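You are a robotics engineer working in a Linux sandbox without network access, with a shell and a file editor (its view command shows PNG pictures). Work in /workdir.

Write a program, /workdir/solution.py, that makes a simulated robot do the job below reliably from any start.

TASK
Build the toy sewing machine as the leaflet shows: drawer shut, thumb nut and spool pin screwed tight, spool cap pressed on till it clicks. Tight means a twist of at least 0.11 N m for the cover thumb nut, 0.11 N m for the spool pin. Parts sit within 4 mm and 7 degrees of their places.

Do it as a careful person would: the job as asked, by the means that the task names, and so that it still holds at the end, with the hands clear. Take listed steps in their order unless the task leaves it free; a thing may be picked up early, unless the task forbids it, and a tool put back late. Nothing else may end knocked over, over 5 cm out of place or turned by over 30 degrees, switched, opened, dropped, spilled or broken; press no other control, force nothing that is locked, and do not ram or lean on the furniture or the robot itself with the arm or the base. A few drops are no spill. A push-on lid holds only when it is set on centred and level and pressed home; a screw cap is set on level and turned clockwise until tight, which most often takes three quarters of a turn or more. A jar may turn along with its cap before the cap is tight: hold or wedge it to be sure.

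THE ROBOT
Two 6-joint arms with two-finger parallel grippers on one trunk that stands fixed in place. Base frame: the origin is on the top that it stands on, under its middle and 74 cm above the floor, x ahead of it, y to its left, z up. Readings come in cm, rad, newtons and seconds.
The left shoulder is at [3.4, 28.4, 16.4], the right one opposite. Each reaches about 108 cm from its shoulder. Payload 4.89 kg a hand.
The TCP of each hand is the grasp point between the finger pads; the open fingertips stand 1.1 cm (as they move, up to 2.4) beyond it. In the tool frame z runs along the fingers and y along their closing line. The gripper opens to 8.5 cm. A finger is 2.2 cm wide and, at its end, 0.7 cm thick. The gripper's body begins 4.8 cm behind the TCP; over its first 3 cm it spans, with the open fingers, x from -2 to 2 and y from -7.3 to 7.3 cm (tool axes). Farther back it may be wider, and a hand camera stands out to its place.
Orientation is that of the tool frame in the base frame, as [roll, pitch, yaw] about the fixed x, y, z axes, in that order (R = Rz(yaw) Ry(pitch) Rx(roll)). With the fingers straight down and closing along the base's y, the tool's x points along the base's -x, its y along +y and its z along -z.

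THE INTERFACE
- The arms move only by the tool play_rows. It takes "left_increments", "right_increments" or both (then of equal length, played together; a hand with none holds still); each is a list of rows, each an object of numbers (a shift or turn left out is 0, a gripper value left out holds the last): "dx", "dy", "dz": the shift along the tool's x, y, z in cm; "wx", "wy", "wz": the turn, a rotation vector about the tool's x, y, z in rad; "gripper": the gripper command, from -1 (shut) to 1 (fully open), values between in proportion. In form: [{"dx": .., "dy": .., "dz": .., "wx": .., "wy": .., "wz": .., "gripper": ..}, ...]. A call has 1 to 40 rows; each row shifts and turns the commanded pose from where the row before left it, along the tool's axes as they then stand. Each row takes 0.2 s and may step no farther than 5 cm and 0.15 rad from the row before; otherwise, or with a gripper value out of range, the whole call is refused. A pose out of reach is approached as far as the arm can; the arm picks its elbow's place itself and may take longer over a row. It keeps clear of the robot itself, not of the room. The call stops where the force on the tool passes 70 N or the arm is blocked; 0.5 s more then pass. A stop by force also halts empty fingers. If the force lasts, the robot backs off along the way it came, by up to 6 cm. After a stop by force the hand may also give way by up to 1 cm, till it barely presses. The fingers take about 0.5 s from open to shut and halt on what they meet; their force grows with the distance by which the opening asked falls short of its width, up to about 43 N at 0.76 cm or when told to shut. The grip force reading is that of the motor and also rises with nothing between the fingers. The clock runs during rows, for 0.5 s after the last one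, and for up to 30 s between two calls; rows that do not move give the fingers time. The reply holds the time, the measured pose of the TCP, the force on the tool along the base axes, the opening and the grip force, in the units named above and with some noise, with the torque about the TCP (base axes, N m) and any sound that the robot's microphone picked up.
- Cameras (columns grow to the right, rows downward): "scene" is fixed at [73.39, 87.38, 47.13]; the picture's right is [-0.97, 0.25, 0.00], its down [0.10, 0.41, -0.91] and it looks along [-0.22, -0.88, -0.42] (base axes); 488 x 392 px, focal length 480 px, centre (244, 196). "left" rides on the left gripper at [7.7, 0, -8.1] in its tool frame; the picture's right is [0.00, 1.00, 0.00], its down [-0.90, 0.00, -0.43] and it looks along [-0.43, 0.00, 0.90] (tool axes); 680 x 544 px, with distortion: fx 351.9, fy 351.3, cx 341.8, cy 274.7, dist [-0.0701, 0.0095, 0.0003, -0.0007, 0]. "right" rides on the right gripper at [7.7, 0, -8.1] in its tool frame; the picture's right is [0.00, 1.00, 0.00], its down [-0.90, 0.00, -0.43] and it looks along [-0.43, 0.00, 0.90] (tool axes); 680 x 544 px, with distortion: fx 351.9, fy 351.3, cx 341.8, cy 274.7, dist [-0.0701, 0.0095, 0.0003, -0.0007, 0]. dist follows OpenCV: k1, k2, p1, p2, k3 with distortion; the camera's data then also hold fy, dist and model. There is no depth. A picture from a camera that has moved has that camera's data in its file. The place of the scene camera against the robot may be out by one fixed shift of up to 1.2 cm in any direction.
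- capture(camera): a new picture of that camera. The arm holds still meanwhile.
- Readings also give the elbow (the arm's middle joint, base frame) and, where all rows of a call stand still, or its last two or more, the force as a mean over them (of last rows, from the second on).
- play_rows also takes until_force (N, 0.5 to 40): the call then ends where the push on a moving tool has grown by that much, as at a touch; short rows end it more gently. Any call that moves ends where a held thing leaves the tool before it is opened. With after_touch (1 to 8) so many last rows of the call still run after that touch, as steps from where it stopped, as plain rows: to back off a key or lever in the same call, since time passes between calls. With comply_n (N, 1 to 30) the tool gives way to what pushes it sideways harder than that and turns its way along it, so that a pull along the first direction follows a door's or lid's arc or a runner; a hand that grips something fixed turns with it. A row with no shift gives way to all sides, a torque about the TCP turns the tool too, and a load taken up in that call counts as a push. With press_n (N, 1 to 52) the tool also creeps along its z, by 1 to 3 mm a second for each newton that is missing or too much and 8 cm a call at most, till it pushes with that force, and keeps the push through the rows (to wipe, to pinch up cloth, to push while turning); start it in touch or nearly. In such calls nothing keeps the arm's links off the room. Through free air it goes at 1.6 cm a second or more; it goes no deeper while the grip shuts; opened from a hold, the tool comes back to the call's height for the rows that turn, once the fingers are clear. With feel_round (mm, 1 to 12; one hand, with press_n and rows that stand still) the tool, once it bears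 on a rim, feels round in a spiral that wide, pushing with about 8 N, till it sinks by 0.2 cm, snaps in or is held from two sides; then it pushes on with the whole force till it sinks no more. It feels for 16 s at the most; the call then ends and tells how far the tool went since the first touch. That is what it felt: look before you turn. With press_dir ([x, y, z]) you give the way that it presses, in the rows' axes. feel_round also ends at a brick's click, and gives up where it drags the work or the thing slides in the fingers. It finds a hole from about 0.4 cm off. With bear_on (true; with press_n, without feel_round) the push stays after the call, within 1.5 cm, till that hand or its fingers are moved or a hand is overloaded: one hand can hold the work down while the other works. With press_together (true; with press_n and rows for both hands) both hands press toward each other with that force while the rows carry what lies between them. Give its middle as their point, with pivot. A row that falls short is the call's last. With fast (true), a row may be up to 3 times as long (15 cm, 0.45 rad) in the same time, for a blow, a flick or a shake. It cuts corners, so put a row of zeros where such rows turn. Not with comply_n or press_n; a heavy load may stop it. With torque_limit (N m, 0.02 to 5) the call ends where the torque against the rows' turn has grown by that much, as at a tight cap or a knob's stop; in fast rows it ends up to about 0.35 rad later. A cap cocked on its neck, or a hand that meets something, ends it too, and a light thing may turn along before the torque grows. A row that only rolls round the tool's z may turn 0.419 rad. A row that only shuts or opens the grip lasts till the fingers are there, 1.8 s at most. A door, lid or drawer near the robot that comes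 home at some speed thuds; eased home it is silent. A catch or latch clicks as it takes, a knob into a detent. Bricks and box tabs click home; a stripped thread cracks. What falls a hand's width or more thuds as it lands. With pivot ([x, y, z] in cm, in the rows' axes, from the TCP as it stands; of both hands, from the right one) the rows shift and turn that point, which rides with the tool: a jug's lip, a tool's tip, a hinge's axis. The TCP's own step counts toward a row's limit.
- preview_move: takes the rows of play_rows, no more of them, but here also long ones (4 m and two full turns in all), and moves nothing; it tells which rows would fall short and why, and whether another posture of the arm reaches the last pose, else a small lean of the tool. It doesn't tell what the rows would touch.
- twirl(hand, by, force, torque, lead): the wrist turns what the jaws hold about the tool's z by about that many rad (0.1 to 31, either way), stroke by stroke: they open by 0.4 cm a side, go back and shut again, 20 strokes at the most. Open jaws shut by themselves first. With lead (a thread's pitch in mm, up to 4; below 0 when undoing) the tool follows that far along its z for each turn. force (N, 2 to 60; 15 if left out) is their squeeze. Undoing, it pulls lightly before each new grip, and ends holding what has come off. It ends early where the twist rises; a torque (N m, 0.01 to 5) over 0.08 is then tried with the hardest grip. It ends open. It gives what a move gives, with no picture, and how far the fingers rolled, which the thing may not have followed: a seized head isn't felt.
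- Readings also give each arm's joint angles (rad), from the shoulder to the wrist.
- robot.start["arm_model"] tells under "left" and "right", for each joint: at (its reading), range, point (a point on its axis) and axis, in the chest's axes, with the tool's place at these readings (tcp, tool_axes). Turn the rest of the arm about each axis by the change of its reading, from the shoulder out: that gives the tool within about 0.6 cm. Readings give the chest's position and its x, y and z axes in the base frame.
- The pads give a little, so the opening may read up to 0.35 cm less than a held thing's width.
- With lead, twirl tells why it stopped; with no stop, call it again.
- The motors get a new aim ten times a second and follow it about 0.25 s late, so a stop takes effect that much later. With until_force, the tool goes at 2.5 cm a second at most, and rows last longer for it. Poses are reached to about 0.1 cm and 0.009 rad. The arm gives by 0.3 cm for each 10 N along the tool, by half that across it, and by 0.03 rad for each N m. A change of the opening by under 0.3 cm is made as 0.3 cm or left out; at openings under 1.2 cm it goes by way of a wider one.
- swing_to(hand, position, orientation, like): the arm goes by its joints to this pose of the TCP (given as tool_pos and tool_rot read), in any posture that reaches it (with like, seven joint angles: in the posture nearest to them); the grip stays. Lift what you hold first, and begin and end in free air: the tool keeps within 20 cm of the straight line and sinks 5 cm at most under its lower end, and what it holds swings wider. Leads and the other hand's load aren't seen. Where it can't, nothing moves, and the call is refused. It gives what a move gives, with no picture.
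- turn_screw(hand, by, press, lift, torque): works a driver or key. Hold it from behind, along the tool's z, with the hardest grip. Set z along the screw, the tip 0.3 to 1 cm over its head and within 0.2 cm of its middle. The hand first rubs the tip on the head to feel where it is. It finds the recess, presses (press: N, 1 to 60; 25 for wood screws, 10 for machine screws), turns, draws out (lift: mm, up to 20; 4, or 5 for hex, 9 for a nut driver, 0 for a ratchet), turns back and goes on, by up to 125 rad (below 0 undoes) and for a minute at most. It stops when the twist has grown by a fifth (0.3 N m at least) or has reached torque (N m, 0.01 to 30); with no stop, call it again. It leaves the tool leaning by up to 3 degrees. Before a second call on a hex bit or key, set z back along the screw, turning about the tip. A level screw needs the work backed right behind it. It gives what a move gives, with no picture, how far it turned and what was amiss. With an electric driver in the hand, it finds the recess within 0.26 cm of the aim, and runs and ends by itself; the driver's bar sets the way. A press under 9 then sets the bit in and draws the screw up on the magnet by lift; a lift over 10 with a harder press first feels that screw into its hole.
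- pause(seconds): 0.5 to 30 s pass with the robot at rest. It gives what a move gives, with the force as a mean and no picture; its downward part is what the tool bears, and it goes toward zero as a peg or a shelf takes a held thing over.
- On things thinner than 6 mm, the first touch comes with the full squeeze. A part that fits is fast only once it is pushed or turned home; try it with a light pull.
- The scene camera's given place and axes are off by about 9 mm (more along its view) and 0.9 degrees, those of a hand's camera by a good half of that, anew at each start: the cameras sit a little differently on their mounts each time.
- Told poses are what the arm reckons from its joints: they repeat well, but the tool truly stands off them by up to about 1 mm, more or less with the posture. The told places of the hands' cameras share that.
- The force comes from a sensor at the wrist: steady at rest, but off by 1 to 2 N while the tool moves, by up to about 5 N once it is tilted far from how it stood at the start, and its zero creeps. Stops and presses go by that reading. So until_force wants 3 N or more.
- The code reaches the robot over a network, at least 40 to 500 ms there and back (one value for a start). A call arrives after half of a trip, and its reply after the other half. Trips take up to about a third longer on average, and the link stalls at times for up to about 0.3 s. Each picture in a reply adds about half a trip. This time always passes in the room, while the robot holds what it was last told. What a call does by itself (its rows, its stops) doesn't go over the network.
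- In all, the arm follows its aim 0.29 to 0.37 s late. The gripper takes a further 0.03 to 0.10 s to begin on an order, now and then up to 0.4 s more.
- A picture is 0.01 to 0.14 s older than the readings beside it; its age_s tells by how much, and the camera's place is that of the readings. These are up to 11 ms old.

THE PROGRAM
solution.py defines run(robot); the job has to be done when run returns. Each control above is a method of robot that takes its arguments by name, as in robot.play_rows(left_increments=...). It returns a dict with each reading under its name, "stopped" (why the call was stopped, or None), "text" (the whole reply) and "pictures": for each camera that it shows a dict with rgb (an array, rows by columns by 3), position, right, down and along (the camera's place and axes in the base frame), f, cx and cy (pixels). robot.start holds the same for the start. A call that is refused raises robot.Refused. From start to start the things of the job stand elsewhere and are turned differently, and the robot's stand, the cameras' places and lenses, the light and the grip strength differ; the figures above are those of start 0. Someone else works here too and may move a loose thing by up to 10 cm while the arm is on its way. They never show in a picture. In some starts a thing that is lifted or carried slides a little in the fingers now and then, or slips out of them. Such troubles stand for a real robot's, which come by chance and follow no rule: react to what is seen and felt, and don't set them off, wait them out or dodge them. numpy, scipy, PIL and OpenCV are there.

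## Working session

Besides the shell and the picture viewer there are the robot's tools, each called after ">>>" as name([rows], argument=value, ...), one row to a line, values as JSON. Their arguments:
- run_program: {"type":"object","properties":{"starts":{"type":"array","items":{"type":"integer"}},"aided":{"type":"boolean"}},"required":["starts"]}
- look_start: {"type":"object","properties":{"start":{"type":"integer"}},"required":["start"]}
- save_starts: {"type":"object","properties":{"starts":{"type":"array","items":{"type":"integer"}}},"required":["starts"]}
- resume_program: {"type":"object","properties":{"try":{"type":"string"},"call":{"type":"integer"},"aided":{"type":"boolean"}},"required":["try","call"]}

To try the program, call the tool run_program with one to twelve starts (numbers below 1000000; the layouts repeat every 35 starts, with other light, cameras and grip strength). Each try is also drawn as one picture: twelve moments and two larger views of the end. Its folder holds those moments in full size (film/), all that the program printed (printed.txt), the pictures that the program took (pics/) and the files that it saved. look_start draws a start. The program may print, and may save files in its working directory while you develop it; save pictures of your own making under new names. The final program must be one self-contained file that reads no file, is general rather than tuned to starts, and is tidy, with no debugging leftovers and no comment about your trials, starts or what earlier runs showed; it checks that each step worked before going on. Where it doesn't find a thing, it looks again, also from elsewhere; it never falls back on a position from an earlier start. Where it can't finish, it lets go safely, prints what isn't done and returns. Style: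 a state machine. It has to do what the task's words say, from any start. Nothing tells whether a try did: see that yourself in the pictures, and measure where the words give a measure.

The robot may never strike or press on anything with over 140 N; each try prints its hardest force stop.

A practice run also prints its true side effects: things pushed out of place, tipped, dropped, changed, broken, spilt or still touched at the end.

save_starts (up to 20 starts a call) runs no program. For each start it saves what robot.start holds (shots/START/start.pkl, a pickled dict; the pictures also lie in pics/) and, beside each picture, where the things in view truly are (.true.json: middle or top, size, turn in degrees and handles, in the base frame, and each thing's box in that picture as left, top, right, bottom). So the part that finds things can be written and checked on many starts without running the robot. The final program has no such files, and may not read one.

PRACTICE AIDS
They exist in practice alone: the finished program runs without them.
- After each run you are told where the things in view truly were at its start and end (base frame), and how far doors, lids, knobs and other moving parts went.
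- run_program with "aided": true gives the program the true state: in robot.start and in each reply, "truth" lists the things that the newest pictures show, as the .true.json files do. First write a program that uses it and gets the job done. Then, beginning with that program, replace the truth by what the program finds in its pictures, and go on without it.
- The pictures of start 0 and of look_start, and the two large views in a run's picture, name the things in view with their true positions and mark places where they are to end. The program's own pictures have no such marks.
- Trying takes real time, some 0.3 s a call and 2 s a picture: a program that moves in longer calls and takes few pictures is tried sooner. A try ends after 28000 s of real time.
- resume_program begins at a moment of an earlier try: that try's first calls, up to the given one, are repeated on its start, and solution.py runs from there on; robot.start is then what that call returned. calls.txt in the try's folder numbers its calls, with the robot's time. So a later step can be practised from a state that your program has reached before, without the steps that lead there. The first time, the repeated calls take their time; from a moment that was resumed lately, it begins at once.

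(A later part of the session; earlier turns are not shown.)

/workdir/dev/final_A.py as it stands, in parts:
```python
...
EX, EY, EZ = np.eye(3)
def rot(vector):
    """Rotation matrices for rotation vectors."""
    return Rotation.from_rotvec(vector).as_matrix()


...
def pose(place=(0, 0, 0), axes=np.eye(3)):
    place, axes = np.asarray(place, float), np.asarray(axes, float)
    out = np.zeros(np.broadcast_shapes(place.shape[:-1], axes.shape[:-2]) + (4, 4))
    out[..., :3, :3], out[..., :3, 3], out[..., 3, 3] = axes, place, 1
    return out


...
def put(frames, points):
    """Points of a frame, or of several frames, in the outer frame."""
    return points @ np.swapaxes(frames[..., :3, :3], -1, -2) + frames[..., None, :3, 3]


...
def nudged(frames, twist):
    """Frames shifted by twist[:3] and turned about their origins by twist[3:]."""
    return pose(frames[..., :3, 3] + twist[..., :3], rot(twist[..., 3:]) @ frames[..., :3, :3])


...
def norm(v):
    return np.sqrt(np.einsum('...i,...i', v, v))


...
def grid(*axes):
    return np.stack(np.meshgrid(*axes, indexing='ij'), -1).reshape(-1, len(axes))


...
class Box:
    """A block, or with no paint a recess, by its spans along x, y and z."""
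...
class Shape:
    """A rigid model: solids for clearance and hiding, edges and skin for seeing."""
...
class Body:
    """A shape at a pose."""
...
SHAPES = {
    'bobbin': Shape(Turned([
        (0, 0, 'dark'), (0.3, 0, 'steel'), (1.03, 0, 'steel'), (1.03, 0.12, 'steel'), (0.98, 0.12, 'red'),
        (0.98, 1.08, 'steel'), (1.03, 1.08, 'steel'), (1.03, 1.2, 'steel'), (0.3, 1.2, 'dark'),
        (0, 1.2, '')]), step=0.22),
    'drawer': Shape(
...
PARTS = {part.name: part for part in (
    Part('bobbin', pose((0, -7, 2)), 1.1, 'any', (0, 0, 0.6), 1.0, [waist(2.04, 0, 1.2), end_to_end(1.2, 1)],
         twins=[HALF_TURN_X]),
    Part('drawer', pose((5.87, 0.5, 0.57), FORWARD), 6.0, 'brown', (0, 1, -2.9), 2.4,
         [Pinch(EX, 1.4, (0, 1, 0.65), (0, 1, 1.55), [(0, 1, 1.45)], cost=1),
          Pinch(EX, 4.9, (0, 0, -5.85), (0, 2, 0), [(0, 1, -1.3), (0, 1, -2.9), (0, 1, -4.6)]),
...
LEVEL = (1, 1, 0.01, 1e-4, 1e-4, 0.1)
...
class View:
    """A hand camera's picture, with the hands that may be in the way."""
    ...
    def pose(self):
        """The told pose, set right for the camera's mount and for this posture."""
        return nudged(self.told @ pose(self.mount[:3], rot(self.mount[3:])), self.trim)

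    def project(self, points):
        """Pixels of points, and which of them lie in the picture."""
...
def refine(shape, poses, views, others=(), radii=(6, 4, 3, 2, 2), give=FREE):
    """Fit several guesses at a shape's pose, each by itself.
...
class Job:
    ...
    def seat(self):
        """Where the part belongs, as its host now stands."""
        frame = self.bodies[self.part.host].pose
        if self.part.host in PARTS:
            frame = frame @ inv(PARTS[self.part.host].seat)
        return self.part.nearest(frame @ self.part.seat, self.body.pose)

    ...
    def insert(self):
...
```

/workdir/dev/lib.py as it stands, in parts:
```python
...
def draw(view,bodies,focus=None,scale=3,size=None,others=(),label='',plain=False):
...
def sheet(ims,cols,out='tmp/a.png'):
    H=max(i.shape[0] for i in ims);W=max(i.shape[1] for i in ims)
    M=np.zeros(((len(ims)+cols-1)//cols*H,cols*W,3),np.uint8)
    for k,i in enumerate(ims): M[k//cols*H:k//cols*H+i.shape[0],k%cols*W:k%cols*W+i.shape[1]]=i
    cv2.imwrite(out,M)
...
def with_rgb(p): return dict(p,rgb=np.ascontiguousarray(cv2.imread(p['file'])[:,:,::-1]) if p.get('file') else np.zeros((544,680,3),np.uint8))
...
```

View /workdir/runs/045_start27/film.png

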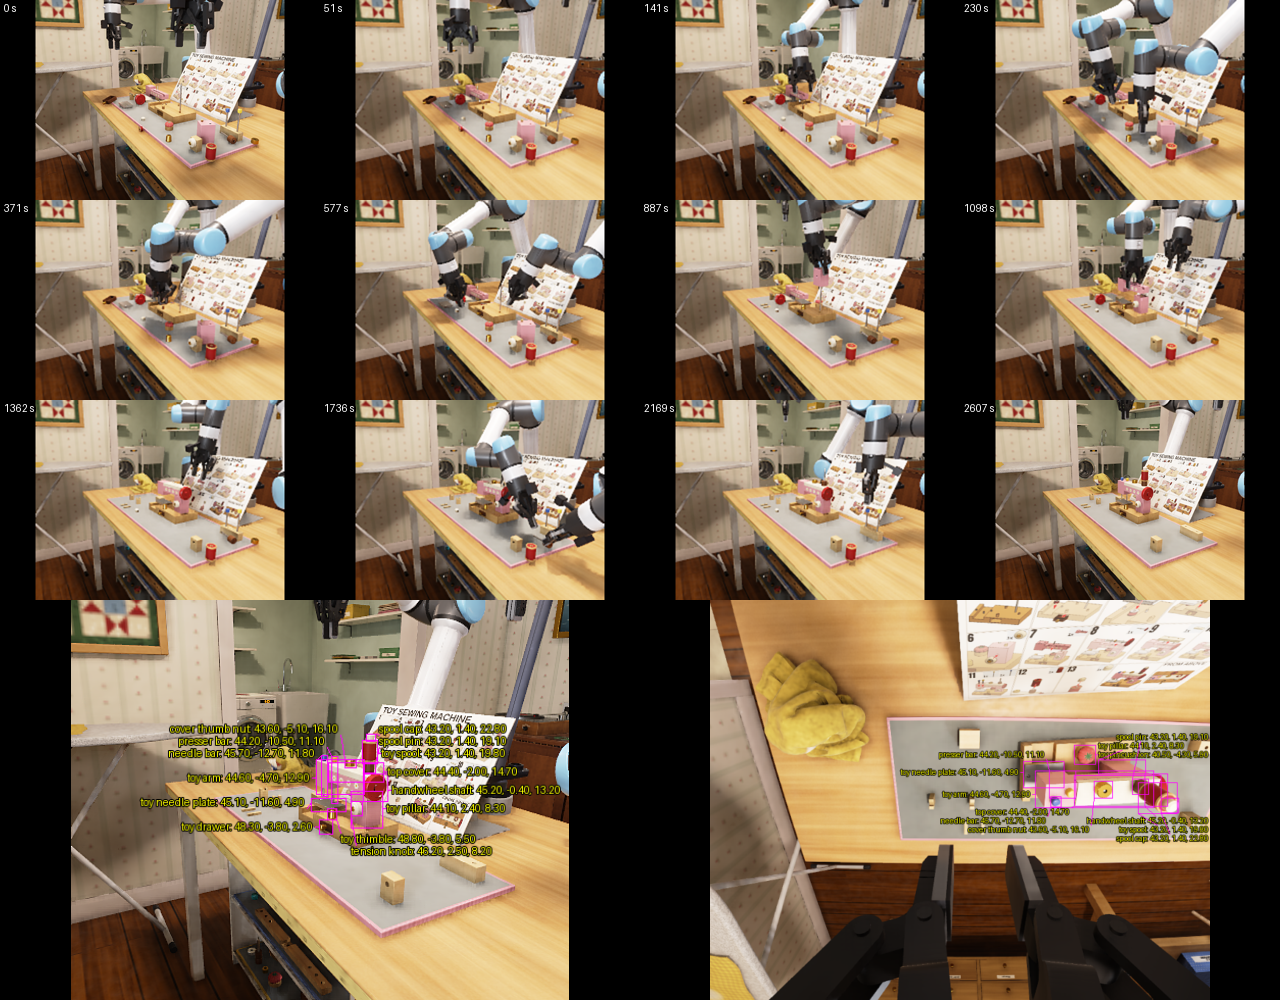

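```bash
cd /workdir && ls runs/045_start27 runs/045_start27/film; cat runs/045_start27/printed.txt; ls runs/045_start27/pics | wc -l; cat dev/end.py; df -h . | tail -1
```

```text
runs/045_start27:
calls.txt
film
film.png
pics
printed.txt
solution.py

runs/045_start27/film:
00_0s.png
01_51s.png
02_141s.png
03_230s.png
04_371s.png
05_577s.png
06_887s.png
07_1098s.png
08_1362s.png
09_1736s.png
10_2169s.png
11_2607s.png
arm: it sticks short of its seat
arm: it has slid in the fingers, or its seat has moved
The sewing machine is built.
502
"""true misses at the end, in the base's frame"""
import sys;sys.path.insert(0,'dev')
from lib import *
for run in sys.argv[1:]:
    run=os.path.basename(run);L=load_log('runs/'+run);j=job_at(run,len(L)-1)
    if len(j.seated)<15: continue
    T=truths(L);B=j.bodies['base'].pose
    m={n:(np.array(T[n]['centre'])-Body(p.shape,B@p.seat).centre)@B[:3,:3] for n,p in PARTS.items() if n in T}
    K=[d for c,t,d in pickle.load(open(f'runs/{run}/kept.pkl','rb')) if t=='state']
    head=lambda d:put(inv(d['poses']['base'])@d['poses']['arm'],ARM_HEAD)[0]-ARM_HEAD[0]
    a=[d for d in K if d['part']=='pin' and d['state']=='locate'][-1];b=[d for d in K if d['part']=='presser bar'][0]
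    print(run,'head',head(a).round(2),head(b).round(2),{n:v.round(2).tolist() for n,v in m.items() if norm(v)>0.24 and n!='bobbin'})
/dev/vda        252G  7.4G   74G  10% /
```

>>> run_program(starts=[28,29,30,31,32,33,34])

```text
start 28: the program ran to its end; ended at 2091 s after 723 calls; force stops 0; side effects: none; picture: runs/046_start28/film.png
truly, at the start (base frame, cm): toy drawer middle [56.0, -43.9, 1.8], turned -95.0 degrees; toy bobbin middle [46.4, 19.8, 1.6], turned 7.0 degrees; toy needle plate middle [59.5, -25.0, 2.2], turned 90.0 degrees; toy thimble middle [63.1, 23.2, 2.1], turned -118.0 degrees; toy pincushion middle [66.6, 17.3, 1.6], turned -98.0 degrees; toy pillar middle [42.4, 11.4, 4.9], turned -152.0 degrees; tension knob middle [57.4, 26.5, 4.0], turned 90.0 degrees; toy arm middle [32.3, -35.3, 4.1], turned 43.0 degrees; handwheel shaft middle [52.0, -29.9, 4.1], turned 90.0 degrees; top cover middle [45.5, -33.0, 1.7], turned 90.0 degrees; needle bar middle [39.0, 22.4, 6.0], turned 90.0 degrees; presser bar middle [39.0, 27.6, 6.7], turned 90.0 degrees; toy spool middle [35.2, 2.5, 3.2], turned 42.0 degrees; cover thumb nut middle [44.1, 33.7, 1.3], turned -76.0 degrees; spool pin middle [55.0, 21.0, 2.2], turned -168.0 degrees; spool cap middle [61.6, 5.2, 1.7], turned 177.0 degrees
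truly, at the end (base frame, cm): toy drawer middle [48.8, -4.0, 2.6], turned 95.0 degrees; toy needle plate middle [45.7, -11.8, 4.9], turned -85.0 degrees; toy thimble middle [49.3, -3.9, 5.5], turned -125.0 degrees; toy pincushion middle [41.0, -4.6, 5.9], turned -8.0 degrees; toy pillar middle [44.6, 2.2, 8.3], turned 95.0 degrees; tension knob middle [46.7, 2.4, 8.2], turned 96.0 degrees; toy arm middle [45.1, -4.9, 12.9], turned 94.0 degrees; handwheel shaft middle [45.6, -0.6, 13.2], turned 94.0 degrees; top cover middle [44.9, -2.2, 14.7], turned 94.0 degrees; needle bar middle [46.4, -12.9, 11.8], turned 71.0 degrees; presser bar middle [44.9, -10.7, 11.1], turned 74.0 degrees; toy spool middle [43.6, 1.1, 19.8], turned 39.0 degrees; cover thumb nut middle [44.2, -5.3, 16.1], turned 103.0 degrees; spool pin middle [43.6, 1.1, 19.1], turned -141.0 degrees; spool cap middle [43.6, 1.1, 22.8], turned 161.0 degrees
The sewing machine is built.

start 29: the program ran to its end; ended at 2205 s after 771 calls; force stops 0; side effects: none; picture: runs/046_start29/film.png
truly, at the start (base frame, cm): toy drawer middle [59.3, -37.0, 2.0], turned 90.0 degrees; toy bobbin middle [39.1, 32.1, 1.6], turned -1.0 degrees; toy needle plate middle [59.5, -25.0, 2.2], turned 90.0 degrees; toy thimble middle [42.6, 27.8, 2.1], turned -28.0 degrees; toy pincushion middle [35.1, 10.4, 2.5], turned -110.0 degrees; toy pillar middle [62.9, 29.1, 4.9], turned -104.0 degrees; tension knob middle [57.4, 26.5, 4.0], turned 90.0 degrees; toy arm middle [32.9, -38.8, 3.2], turned -17.0 degrees; handwheel shaft middle [52.0, -29.9, 4.1], turned 90.0 degrees; top cover middle [50.8, -44.1, 1.4], turned 0.0 degrees; needle bar middle [39.0, 22.4, 6.0], turned 90.0 degrees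; presser bar middle [39.0, 27.6, 6.7], turned 90.0 degrees; toy spool middle [31.7, 17.0, 1.5], turned -81.0 degrees; cover thumb nut middle [56.9, 22.9, 1.7], turned 86.0 degrees; spool pin middle [59.1, 10.4, 2.3], turned 100.0 degrees; spool cap middle [59.9, -11.3, 1.7], turned -174.0 degrees
truly, at the end (base frame, cm): toy drawer middle [49.2, -4.3, 2.6], turned 90.0 degrees; toy needle plate middle [45.4, -11.7, 4.9], turned -90.0 degrees; toy thimble middle [49.7, -4.3, 5.5], turned -22.0 degrees; toy pincushion middle [41.4, -4.3, 5.9], turned -98.0 degrees; toy pillar middle [45.5, 2.2, 8.3], turned 91.0 degrees; tension knob middle [47.6, 2.3, 8.2], turned 92.0 degrees; toy arm middle [45.5, -4.9, 12.9], turned 90.0 degrees; handwheel shaft middle [46.3, -0.6, 13.2], turned 90.0 degrees; top cover middle [45.5, -2.2, 14.7], turned 90.0 degrees; needle bar middle [46.1, -12.9, 11.8], turned 65.0 degrees; presser bar middle [44.8, -10.6, 11.1], turned 73.0 degrees; toy spool middle [44.5, 1.2, 19.8], turned 160.0 degrees; cover thumb nut middle [44.5, -5.3, 16.1], turned 61.0 degrees; spool pin middle [44.5, 1.3, 19.1], turned 4.0 degrees; spool cap middle [44.5, 1.2, 22.8], turned -105.0 degrees
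drawer: it is not where it was
drawer: it does not go into its seat
drawer: it has slid in the fingers, or its seat has moved
pillar: it has slid in the fingers, or its seat has moved
The sewing machine is built.

start 30: the program ran to its end; ended at 2192 s after 784 calls; force stops 0; side effects: none; picture: runs/046_start30/film.png
truly, at the start (base frame, cm): toy drawer middle [61.9, -41.5, 2.0], turned -4.0 degrees; toy bobbin middle [29.0, 35.1, 0.6], turned -148.0 degrees; toy needle plate middle [59.5, -25.0, 2.2], turned 90.0 degrees; toy thimble middle [35.7, 21.1, 2.1], turned 115.0 degrees; toy pincushion middle [66.0, 31.0, 1.6], turned -98.0 degrees; toy pillar middle [59.8, 12.0, 4.9], turned 92.0 degrees; tension knob middle [57.4, 26.5, 4.0], turned 90.0 degrees; toy arm middle [26.7, -30.9, 3.2], turned 174.0 degrees; handwheel shaft middle [52.0, -29.9, 4.1], turned 90.0 degrees; top cover middle [44.0, -33.3, 1.7], turned -85.0 degrees; needle bar middle [39.0, 22.4, 6.0], turned 90.0 degrees; presser bar middle [39.0, 27.6, 6.7], turned 90.0 degrees; toy spool middle [66.3, 15.1, 1.5], turned -95.0 degrees; cover thumb nut middle [64.3, 1.5, 1.3], turned -120.0 degrees; spool pin middle [67.8, 22.4, 1.3], turned 159.0 degrees; spool cap middle [56.5, -12.3, 1.7], turned 55.0 degrees
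truly, at the end (base frame, cm): toy drawer middle [49.0, -4.4, 2.6], turned 90.0 degrees; toy needle plate middle [45.4, -11.9, 4.9], turned 90.0 degrees; toy thimble middle [49.5, -4.3, 5.5], turned -97.0 degrees; toy pincushion middle [41.2, -4.5, 5.9], turned -58.0 degrees; toy pillar middle [45.3, 2.1, 8.3], turned 91.0 degrees; tension knob middle [47.3, 2.1, 8.2], turned 90.0 degrees; toy arm middle [45.3, -5.1, 12.9], turned 90.0 degrees; handwheel shaft middle [46.1, -0.8, 13.2], turned 90.0 degrees; top cover middle [45.3, -2.4, 14.7], turned 90.0 degrees; needle bar middle [46.0, -13.1, 11.8], turned 80.0 degrees; presser bar middle [44.6, -10.9, 11.1], turned 81.0 degrees; toy spool middle [44.3, 1.0, 19.8], turned -153.0 degrees; cover thumb nut middle [44.3, -5.5, 16.1], turned 137.0 degrees; spool pin middle [44.2, 1.1, 19.1], turned -26.0 degrees; spool cap middle [44.2, 1.1, 22.8], turned 60.0 degrees
drawer: it has slid in the fingers, or its seat has moved
drawer: the right hand fell short: stopped in row 4 (right hand): the held thing left the tool; the commanded pose is now the measured one
drawer: it did not come away
plate: the right hand fell short: stopped in row 4 (right hand): the held thing left the tool; the commanded pose is now the measured one
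The sewing machine is built.

start 31: the program ran to its end; ended at 2277 s after 828 calls; force stops 0; side effects: none; picture: runs/046_start31/film.png
truly, at the start (base frame, cm): toy drawer middle [62.8, -27.3, 2.0], turned -7.0 degrees; toy bobbin middle [52.7, 21.2, 1.6], turned -169.0 degrees; toy needle plate middle [59.5, -15.0, 2.2], turned 90.0 degrees; toy thimble middle [41.6, 28.1, 2.1], turned 0.0 degrees; toy pincushion middle [60.6, 49.7, 1.8], turned 50.0 degrees; toy pillar middle [32.5, 41.8, 4.5], turned -13.0 degrees; tension knob middle [57.4, 36.5, 4.0], turned 90.0 degrees; toy arm middle [38.5, -20.6, 4.6], turned 90.0 degrees; handwheel shaft middle [52.0, -19.9, 4.1], turned 90.0 degrees; top cover middle [45.5, -23.0, 1.7], turned 90.0 degrees; needle bar middle [39.0, 32.4, 6.0], turned 90.0 degrees; presser bar middle [39.0, 37.6, 6.7], turned 90.0 degrees; toy spool middle [30.8, -1.8, 1.5], turned -89.0 degrees; cover thumb nut middle [33.2, 30.1, 1.2], turned 92.0 degrees; spool pin middle [46.5, 38.3, 2.2], turned -128.0 degrees; spool cap middle [61.5, -2.8, 1.7], turned -152.0 degrees
truly, at the end (base frame, cm): toy drawer middle [48.6, 6.1, 2.6], turned 92.0 degrees; toy needle plate middle [45.1, -1.6, 4.9], turned -88.0 degrees; toy thimble middle [49.1, 6.1, 5.5], turned 14.0 degrees; toy pincushion middle [40.8, 5.8, 5.9], turned -174.0 degrees; toy pillar middle [44.7, 12.4, 8.3], turned 92.0 degrees; tension knob middle [46.8, 12.5, 8.2], turned 91.0 degrees; toy arm middle [44.9, 5.3, 12.9], turned 91.0 degrees; handwheel shaft middle [45.6, 9.6, 13.2], turned 91.0 degrees; top cover middle [44.8, 8.0, 14.7], turned 91.0 degrees; needle bar middle [45.8, -2.7, 11.8], turned 78.0 degrees; presser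 bar middle [44.3, -0.5, 11.1], turned 45.0 degrees; toy spool middle [43.7, 11.4, 19.8], turned -28.0 degrees; cover thumb nut middle [43.9, 4.9, 16.1], turned -123.0 degrees; spool pin middle [43.7, 11.4, 19.1], turned -5.0 degrees; spool cap middle [43.7, 11.4, 22.8], turned -50.0 degrees; toy machine leaflet middle [19.6, 12.5, 13.3], turned 87.0 degrees
spool: it has slid in the fingers, or its seat has moved
The sewing machine is built.

start 32: the program ran to its end; ended at 2378 s after 856 calls; force stops 0; side effects: none; picture: runs/046_start32/film.png
truly, at the start (base frame, cm): toy drawer middle [62.5, -28.3, 2.0], turned 37.0 degrees; toy bobbin middle [33.7, 17.4, 1.1], turned 96.0 degrees; toy needle plate middle [59.5, -15.0, 2.2], turned 90.0 degrees; toy thimble middle [35.3, 11.4, 2.1], turned -168.0 degrees; toy pincushion middle [66.8, 6.8, 1.6], turned -104.0 degrees; toy pillar middle [60.5, 28.9, 4.9], turned -82.0 degrees; tension knob middle [57.5, 36.5, 4.0], turned 90.0 degrees; toy arm middle [38.5, -20.6, 4.6], turned 90.0 degrees; handwheel shaft middle [61.5, -5.9, 2.2], turned 6.0 degrees; top cover middle [45.5, -23.0, 1.7], turned 90.0 degrees; needle bar middle [39.0, 32.4, 6.0], turned 90.0 degrees; presser bar middle [39.0, 37.6, 6.7], turned 90.0 degrees; toy spool middle [59.7, 19.2, 3.2], turned 58.0 degrees; cover thumb nut middle [54.0, 37.0, 1.7], turned -90.0 degrees; spool pin middle [43.9, 36.3, 2.2], turned -66.0 degrees; spool cap middle [61.2, 14.3, 1.7], turned -29.0 degrees
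truly, at the end (base frame, cm): toy drawer middle [48.7, 6.5, 2.6], turned 100.0 degrees; toy needle plate middle [46.3, -1.5, 4.9], turned 100.0 degrees; toy thimble middle [49.2, 6.6, 5.5], turned -118.0 degrees; toy pincushion middle [41.0, 5.2, 5.9], turned -56.0 degrees; toy pillar middle [43.8, 12.3, 8.3], turned 100.0 degrees; tension knob middle [45.9, 12.7, 8.2], turned 99.0 degrees; toy arm middle [45.1, 5.3, 12.9], turned 100.0 degrees; handwheel shaft middle [45.2, 9.6, 13.2], turned 100.0 degrees; top cover middle [44.6, 7.9, 14.7], turned 100.0 degrees; needle bar middle [47.2, -2.6, 11.8], turned -22.0 degrees; presser bar middle [45.3, -0.5, 11.1], turned 85.0 degrees; toy spool middle [43.0, 11.1, 19.8], turned 69.0 degrees; cover thumb nut middle [44.2, 4.7, 16.1], turned 154.0 degrees; spool pin middle [43.0, 11.1, 19.1], turned -161.0 degrees; spool cap middle [43.0, 11.1, 22.8], turned -80.0 degrees
bobbin: it has slid in the fingers, or its seat has moved
pincushion: the left hand fell short: stopped in row 5 (left hand): the held thing left the tool; the commanded pose is now the measured one
pillar: it has slid in the fingers, or its seat has moved
The sewing machine is built.

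start 33: the program ran to its end; ended at 2332 s after 786 calls; force stops 0; side effects: none; picture: runs/046_start33/film.png
truly, at the start (base frame, cm): toy drawer middle [63.7, -32.8, 2.0], turned 94.0 degrees; toy bobbin middle [63.2, 34.7, 1.6], turned -120.0 degrees; toy needle plate middle [59.5, -15.0, 2.2], turned 90.0 degrees; toy thimble middle [47.2, 44.6, 1.0], turned -178.0 degrees; toy pincushion middle [39.0, 22.6, 2.5], turned 107.0 degrees; toy pillar middle [68.2, 22.7, 2.1], turned 93.0 degrees; tension knob middle [57.4, 36.5, 4.0], turned 90.0 degrees; toy arm middle [38.5, -20.6, 4.6], turned 90.0 degrees; handwheel shaft middle [52.0, -19.9, 4.1], turned 90.0 degrees; top cover middle [45.5, -23.0, 1.7], turned 90.0 degrees; needle bar middle [39.0, 32.4, 6.0], turned 90.0 degrees; presser bar middle [39.0, 37.6, 6.7], turned 90.0 degrees; toy spool middle [55.4, 30.8, 3.2], turned 68.0 degrees; cover thumb nut middle [32.9, 12.9, 1.2], turned -92.0 degrees; spool pin middle [52.1, 19.1, 2.2], turned -91.0 degrees; spool cap middle [58.3, -5.6, 1.7], turned -69.0 degrees
truly, at the end (base frame, cm): toy drawer middle [48.7, 6.2, 2.6], turned 95.0 degrees; toy needle plate middle [45.6, -1.5, 4.9], turned -85.0 degrees; toy thimble middle [49.3, 6.3, 5.5], turned -23.0 degrees; toy pincushion middle [40.9, 5.6, 5.9], turned 88.0 degrees; toy pillar middle [44.4, 12.4, 8.3], turned 95.0 degrees; tension knob middle [46.6, 12.6, 8.2], turned 95.0 degrees; toy arm middle [45.0, 5.3, 12.9], turned 95.0 degrees; handwheel shaft middle [45.5, 9.6, 13.2], turned 95.0 degrees; top cover middle [44.8, 8.0, 14.7], turned 95.0 degrees; needle bar middle [46.4, -2.7, 11.8], turned -19.0 degrees; presser bar middle [44.8, -0.5, 11.1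], turned 67.0 degrees; toy spool middle [43.5, 11.3, 19.8], turned 2.0 degrees; cover thumb nut middle [44.1, 4.8, 16.1], turned -175.0 degrees; spool pin middle [43.5, 11.3, 19.1], turned -49.0 degrees; spool cap middle [43.5, 11.3, 22.8], turned -68.0 degrees; toy machine leaflet middle [18.6, 9.3, 13.3], turned 91.0 degrees
drawer: it does not go into its seat
The sewing machine is built.

start 34: the program ran to its end; ended at 2721 s after 1038 calls; force stops 0; side effects: none; picture: runs/046_start34/film.png
truly, at the start (base frame, cm): toy drawer middle [57.4, -32.5, 2.0], turned 9.0 degrees; toy bobbin middle [50.2, 35.0, 1.6], turned -76.0 degrees; toy needle plate middle [59.5, -15.0, 2.2], turned 90.0 degrees; toy thimble middle [62.7, 32.6, 2.1], turned 30.0 degrees; toy pincushion middle [69.2, 3.5, 1.5], turned 8.0 degrees; toy pillar middle [44.0, 48.4, 2.1], turned -16.0 degrees; tension knob middle [57.4, 36.5, 4.0], turned 90.0 degrees; toy arm middle [38.5, -20.6, 4.6], turned 90.0 degrees; handwheel shaft middle [52.0, -19.9, 4.1], turned 90.0 degrees; top cover middle [45.5, -23.0, 1.7], turned 90.0 degrees; needle bar middle [39.0, 32.4, 6.0], turned 90.0 degrees; presser bar middle [39.0, 37.6, 6.7], turned 90.0 degrees; toy spool middle [50.5, 30.4, 3.2], turned 51.0 degrees; cover thumb nut middle [35.6, 4.6, 1.7], turned -45.0 degrees; spool pin middle [62.3, 45.7, 3.7], turned 90.0 degrees; spool cap middle [55.1, 9.6, 1.7], turned -74.0 degrees
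truly, at the end (base frame, cm): toy drawer middle [48.9, 5.9, 2.6], turned 90.0 degrees; toy needle plate middle [45.1, -1.7, 4.9], turned 90.0 degrees; toy thimble middle [49.4, 5.9, 5.5], turned 48.0 degrees; toy pincushion middle [41.0, 5.8, 5.9], turned -96.0 degrees; toy pillar middle [45.2, 12.3, 8.3], turned 90.0 degrees; tension knob middle [47.3, 12.4, 8.2], turned -89.0 degrees; toy arm middle [45.1, 5.2, 12.9], turned 89.0 degrees; handwheel shaft middle [45.9, 9.5, 13.2], turned 89.0 degrees; top cover middle [45.1, 7.9, 14.7], turned 89.0 degrees; needle bar middle [45.7, -2.9, 11.8], turned 82.0 degrees; presser bar middle [44.3, -0.5, 11.1], turned 18.0 degrees; toy spool middle [44.2, 11.3, 19.8], turned 27.0 degrees; cover thumb nut middle [44.1, 4.9, 16.1], turned 10.0 degrees; spool pin middle [44.1, 11.3, 19.1], turned -118.0 degrees; spool cap middle [44.1, 11.3, 22.8], turned -71.0 degrees
cap: it is not to be seen in the fingers
cap: it is not to be seen in the fingers
cap: it is not to be seen in the fingers
cap: it is not to be seen in the fingers
plate: it did not come away
thimble: the left hand fell short: stopped in row 8 (left hand): the held thing left the tool; the commanded pose is now the measured one
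knob: it is not in its seat
knob: it is not in its seat
knob: it is not where it was
cover: the left hand fell short: stopped in row 11 (left hand): the held thing left the tool; the commanded pose is now the measured one
cover: it is not to be seen in the fingers
cover: it is not to be seen in the fingers
cover: it is not to be seen in the fingers
cover: it is not where it was
cover: it has slid in the fingers, or its seat has moved
needle bar: it did not come away
The sewing machine is built.
```

```bash
cd /workdir && md5sum solution.py dev/final_A.py runs/046_start34/solution.py && cat > tmp/t80.py <<'E'
import sys;sys.path.insert(0,'dev')
from lib import *
run=sys.argv[1]
F=sorted(glob.glob(f'runs/{run}/pics/*.png'),key=lambda f:int(os.path.basename(f).split('_')[0]))
ims=[]
for f in F[-6:]:
    im=cv2.imread(f);cv2.putText(im,os.path.basename(f),(5,18),0,0.6,(255,0,0),2);ims.append(cv2.resize(im,None,fx=.75,fy=.75,interpolation=cv2.INTER_AREA))
sheet(ims,3)
print(open(F[-1][:-3]+'json').read()[:600])
E
python3 tmp/t80.py 046_start34
```

```text
df8add4ddbb9189cef3cd4243b65e5ec  solution.py
df8add4ddbb9189cef3cd4243b65e5ec  dev/final_A.py
df8add4ddbb9189cef3cd4243b65e5ec  runs/046_start34/solution.py
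{"position": [52.05, -21.39, 36.53], "right": [-0.1755, -0.9819, 0.0718], "down": [-0.6511, 0.1705, 0.7396], "along": [-0.7385, 0.0829, -0.6693], "f": 351.9, "cx": 341.8, "cy": 274.7, "fy": 351.3, "dist": [-0.0701, 0.0095, 0.0003, -0.0007, 0], "model": "radial", "age_s": 0.094}
```

View /workdir/tmp/a.png

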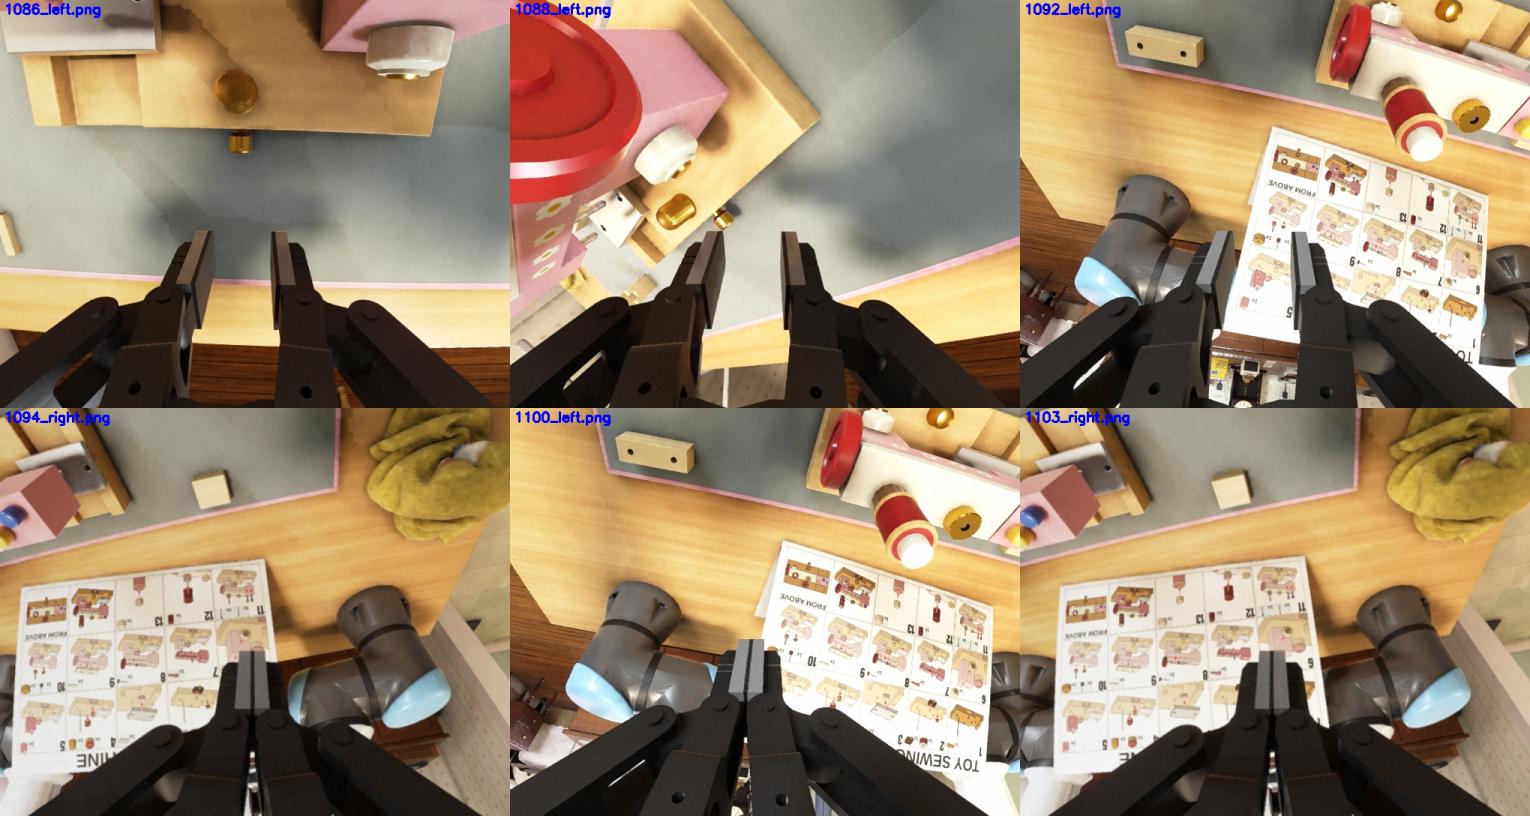

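View /workdir/runs/046_start34/film.png

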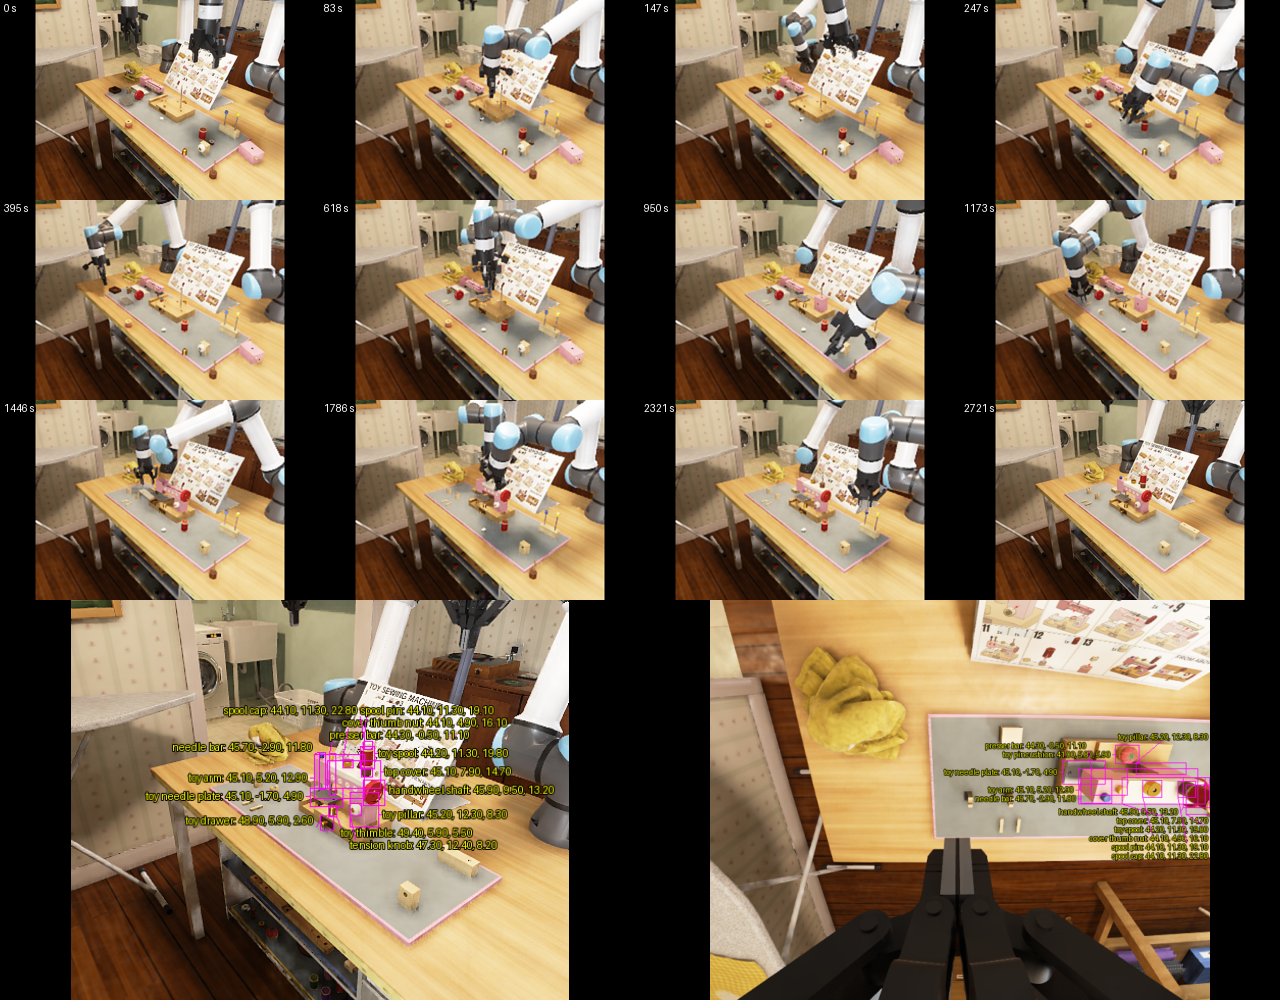

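```bash
cd /workdir && cat > tmp/t81.py <<'E'
import sys;sys.path.insert(0,'dev')
from lib import *
N=['drawer','plate','thimble','pincushion','pillar','knob','arm','shaft','cover','needle bar','presser bar','spool','nut','pin','cap']
D={
24:"48.7 5.9 2.6 45.2 -1.8 4.9 49.3 5.8 5.5 40.9 5.6 5.9 44.8 12.2 8.3 46.9 12.3 8.2 45.0 5.1 12.9 45.7 9.4 13.2 45.0 7.8 14.7 45.9 -2.9 11.8 44.5 -0.7 11.1 43.8 11.2 19.8 44.0 4.7 16.1 43.8 11.2 19.1 43.8 11.2 22.7|92 -89 92 92 92 92 92",
25:"48.8 5.9 2.6 45.3 -1.8 4.9 49.3 5.9 5.5 40.9 5.6 5.9 44.8 12.2 8.3 46.9 12.3 8.2 45.0 5.1 12.9 45.7 9.4 13.2 45.0 7.8 14.7 45.9 -2.9 11.8 44.5 -0.7 11.1 43.9 11.2 19.8 44.1 4.7 16.1 43.8 11.2 19.1 43.8 11.2 22.8|92 -88 92 90 92 91 92",
26:"48.8 -3.8 2.6 45.5 -11.6 4.9 49.3 -3.8 5.5 41.0 -4.3 5.9 44.7 2.4 8.3 46.8 2.5 8.2 45.1 -4.7 12.9 45.7 -0.4 13.2 45.0 -2.0 14.7 46.2 -12.7 11.8 44.6 -10.4 11.1 43.8 1.4 19.8 44.1 -5.1 16.1 43.8 1.4 19.1 43.8 1.4 22.8|93 -87 94 95 93 93 93",
27:"48.3 -3.8 2.6 45.1 -11.6 4.9 48.8 -3.8 5.5 40.5 -4.3 5.9 44.1 2.4 8.3 46.2 2.5 8.2 44.6 -4.7 12.9 45.2 -0.4 13.2 44.4 -2.0 14.7 45.7 -12.7 11.8 44.2 -10.5 11.1 43.2 1.4 19.8 43.6 -5.1 16.1 43.2 1.4 19.1 43.2 1.4 22.8|94 -86 94 90 94 94 94",
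28:"48.8 -4.0 2.6 45.7 -11.8 4.9 49.3 -3.9 5.5 41.0 -4.6 5.9 44.6 2.2 8.3 46.7 2.4 8.2 45.1 -4.9 12.9 45.6 -0.6 13.2 44.9 -2.2 14.7 46.4 -12.9 11.8 44.9 -10.7 11.1 43.6 1.1 19.8 44.2 -5.3 16.1 43.6 1.1 19.1 43.6 1.1 22.8|95 -85 95 96 94 94 94",
29:"49.2 -4.3 2.6 45.4 -11.7 4.9 49.7 -4.3 5.5 41.4 -4.3 5.9 45.5 2.2 8.3 47.6 2.3 8.2 45.5 -4.9 12.9 46.3 -0.6 13.2 45.5 -2.2 14.7 46.1 -12.9 11.8 44.8 -10.6 11.1 44.5 1.2 19.8 44.5 -5.3 16.1 44.5 1.3 19.1 44.5 1.2 22.8|90 -90 91 92 90 90 90",
30:"49.0 -4.4 2.6 45.4 -11.9 4.9 49.5 -4.3 5.5 41.2 -4.5 5.9 45.3 2.1 8.3 47.3 2.1 8.2 45.3 -5.1 12.9 46.1 -0.8 13.2 45.3 -2.4 14.7 46.0 -13.1 11.8 44.6 -10.9 11.1 44.3 1.0 19.8 44.3 -5.5 16.1 44.2 1.1 19.1 44.2 1.1 22.8|90 90 91 90 90 90 90",
31:"48.6 6.1 2.6 45.1 -1.6 4.9 49.1 6.1 5.5 40.8 5.8 5.9 44.7 12.4 8.3 46.8 12.5 8.2 44.9 5.3 12.9 45.6 9.6 13.2 44.8 8.0 14.7 45.8 -2.7 11.8 44.3 -0.5 11.1 43.7 11.4 19.8 43.9 4.9 16.1 43.7 11.4 19.1 43.7 11.4 22.8|92 -88 92 91 91 91 91",
32:"48.7 6.5 2.6 46.3 -1.5 4.9 49.2 6.6 5.5 41.0 5.2 5.9 43.8 12.3 8.3 45.9 12.7 8.2 45.1 5.3 12.9 45.2 9.6 13.2 44.6 7.9 14.7 47.2 -2.6 11.8 45.3 -0.5 11.1 43.0 11.1 19.8 44.2 4.7 16.1 43.0 11.1 19.1 43.0 11.1 22.8|100 100 100 99 100 100 100",
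33:"48.7 6.2 2.6 45.6 -1.5 4.9 49.3 6.3 5.5 40.9 5.6 5.9 44.4 12.4 8.3 46.6 12.6 8.2 45.0 5.3 12.9 45.5 9.6 13.2 44.8 8.0 14.7 46.4 -2.7 11.8 44.8 -0.5 11.1 43.5 11.3 19.8 44.1 4.8 16.1 43.5 11.3 19.1 43.5 11.3 22.8|95 -85 95 95 95 95 95",
34:"48.9 5.9 2.6 45.1 -1.7 4.9 49.4 5.9 5.5 41.0 5.8 5.9 45.2 12.3 8.3 47.3 12.4 8.2 45.1 5.2 12.9 45.9 9.5 13.2 45.1 7.9 14.7 45.7 -2.9 11.8 44.3 -0.5 11.1 44.2 11.3 19.8 44.1 4.9 16.1 44.1 11.3 19.1 44.1 11.3 22.8|90 90 90 -89 89 89 89"}
M=np.array([Body(PARTS[n].shape,PARTS[n].seat).centre for n in N])
ims=[]
for s,t in D.items():
    P=np.array(t.split('|')[0].split(),float).reshape(-1,3);Y=np.array(t.split('|')[1].split(),float)
    k=[1,2,3,4]
    a,b=(X[k,:2]-X[k,:2].mean(0) for X in (M,P));yaw=np.angle(np.sum((b@[1,1j])*np.conj(a@[1,1j])))
    B=pose(axes=rot(yaw*EZ));B[:3,3]=(P-put(B,M))[k].mean(0)*[1,1,0]+EZ
    e=norm(P-put(B,M));dy=np.abs((Y-90-np.degrees(yaw)+90)%180-90)
    print(s,'base',B[:2,3].round(1),round(np.degrees(yaw),1),'worst miss',N[e.argmax()],round(10*e.max(),1),'mm; worst turn',dy.max().round(1))
    run=glob.glob(f'runs/04[56]_start{s}')[0];y0=5 if B[1,3]>0 else -5
    F=sorted([f for f in glob.glob(run+'/pics/*.png') if 'scene' not in f],key=lambda f:int(os.path.basename(f).split('_')[0]))
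    got=[]
    for f in F[20:130]:
        p=json.load(open(f[:-3]+'json'));seat=B@PARTS['bobbin'].seat
        if norm(np.array(p['position'])-seat[:3,3])>26: continue
        v=View(with_rgb(dict(p,file=f)),np.zeros(6),np.ones(3,np.float32),[])
        if not v.project(seat[None,:3,3])[1][0]: continue
        px=v.project(seat[None,:3,3]+.6*EZ)[0][0].astype(int);r=int(1.8*352/norm(np.array(p['position'])-seat[:3,3]))
        c=v.rgb[max(px[1]-r,0):px[1]+r,max(px[0]-r,0):px[0]+r].astype(float)+8
        red=((c[...,0]>1.9*c[...,1])&(c[...,1]<1.35*c[...,2])&(c[...,0]>50)).mean()
        if r<px[0]<680-r and r<px[1]<544-r and red<0.3: got.append((red,f,v))
    red,f,v=max(got,key=lambda g:g[0])
    big=Body(Shape(Box((-3,3),(-3,3),(0,1),'wood'),step=2),seat)
    ims.append(draw(v,[],big,size=300,label=f'{s} {os.path.basename(f)}'))
sheet(ims,4)
E
python3 tmp/t81.py
```

```text
24 base [45.   5.2] 1.6 worst miss needle bar 1.6 mm; worst turn 0.6
25 base [45.   5.2] 2.1 worst miss needle bar 1.9 mm; worst turn 2.1
26 base [45.1 -4.6] 3.3 worst miss presser bar 2.2 mm; worst turn 1.7
27 base [44.6 -4.6] 3.9 worst miss needle bar 2.0 mm; worst turn 3.9
28 base [45.1 -4.8] 4.6 worst miss needle bar 1.5 mm; worst turn 1.4
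29 base [45.4 -4.8] -0.3 worst miss presser bar 1.7 mm; worst turn 2.3
30 base [45.3 -4.9] 0.7 worst miss presser bar 1.8 mm; worst turn 0.7
31 base [44.9  5.4] 1.8 worst miss presser bar 1.5 mm; worst turn 0.8
32 base [45.1  5.4] 10.1 worst miss presser bar 1.8 mm; worst turn 1.1
33 base [45.   5.4] 4.9 worst miss needle bar 1.4 mm; worst turn 0.1
34 base [45.1  5.3] -0.1 worst miss presser bar 1.9 mm; worst turn 1.1
```

View /workdir/tmp/a.png

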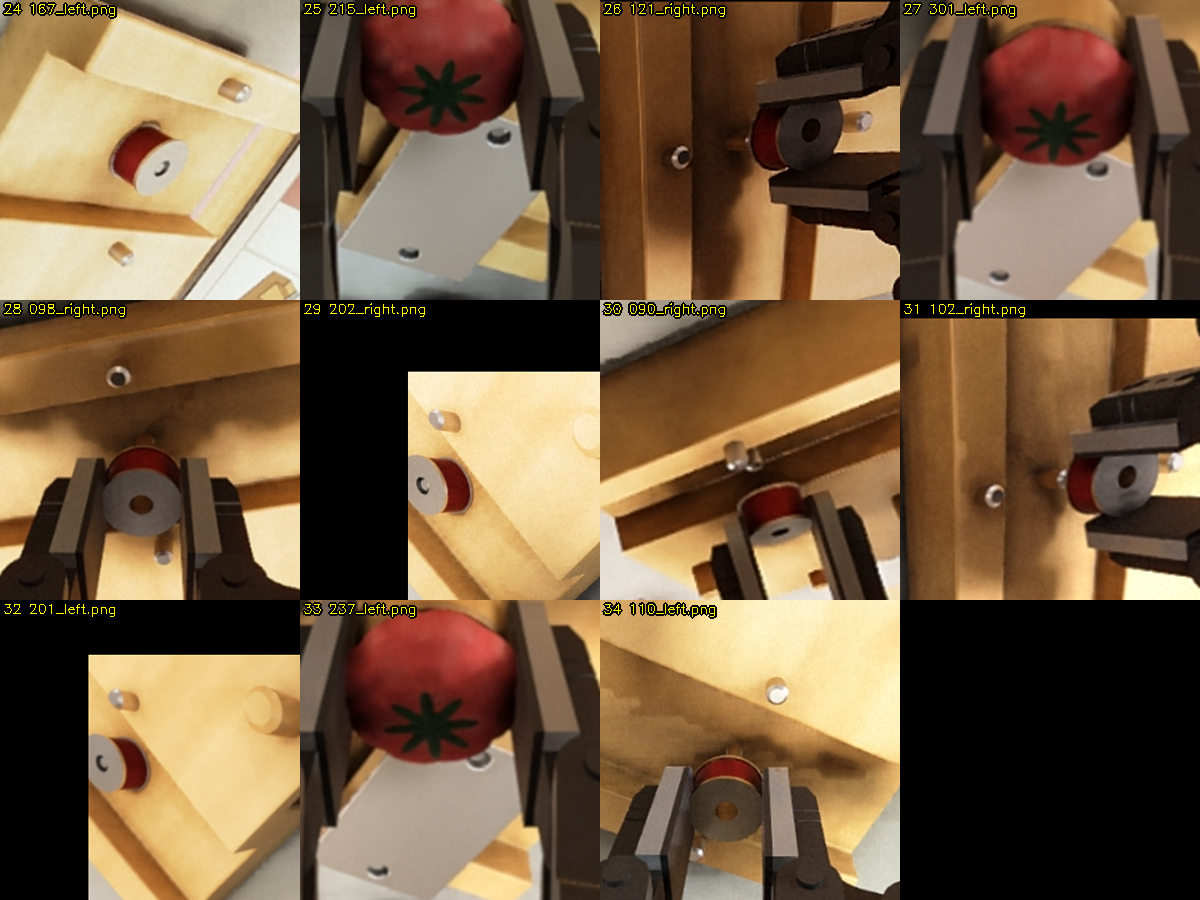

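```bash
cd /workdir && python3 - <<'E'
s=open('tmp/t81.py').read()
s=s.replace("if r<px[0]<680-r and r<px[1]<544-r and red<0.3: got.append((red,f,v))","""if r<px[0]<680-r and r<px[1]<300 and 0.01<red<0.15:
            g=nudged(seat,grid([0,-.7,.7,-1.4],[0,-.5],[0],[0],[0],[0]))
            got.append((refine(SHAPES['bobbin'],g,[v],(),(12,8,5,3,2),LEVEL)[1].max(),f,v))""")
s=s.replace("red,f,v=max(got,key=lambda g:g[0])","top=max(g[0] for g in got);red,f,v=[g for g in got if g[0]>0.8*top][-1]")
open('tmp/t82.py','w').write(s)
E
python3 tmp/t82.py >/dev/null; for r in runs/04[56]_*; do echo $r $(grep -c twirl $r/calls.txt) twirls: $(grep twirl $r/calls.txt | cut -d' ' -f1 | tr '\n' ' '); done; tail -3 runs/046_start34/calls.txt
```

```text
runs/045_start24 6 twirls: 450 451 452 557 558 559
runs/045_start25 6 twirls: 432 433 434 556 557 558
runs/045_start26 6 twirls: 512 513 514 592 593 594
runs/045_start27 6 twirls: 530 531 532 642 643 644
runs/046_start28 6 twirls: 432 433 434 513 514 515
runs/046_start29 6 twirls: 475 476 477 563 564 565
runs/046_start30 6 twirls: 509 510 511 590 591 592
runs/046_start31 6 twirls: 524 525 526 604 605 606
runs/046_start32 6 twirls: 546 547 548 653 654 655
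runs/046_start33 6 twirls: 511 512 513 608 609 610
runs/046_start34 6 twirls: 775 776 777 830 831 832
1036 2710.1 s capture
1037 2715.7 s play_rows
1038 2721.2 s play_rows
```

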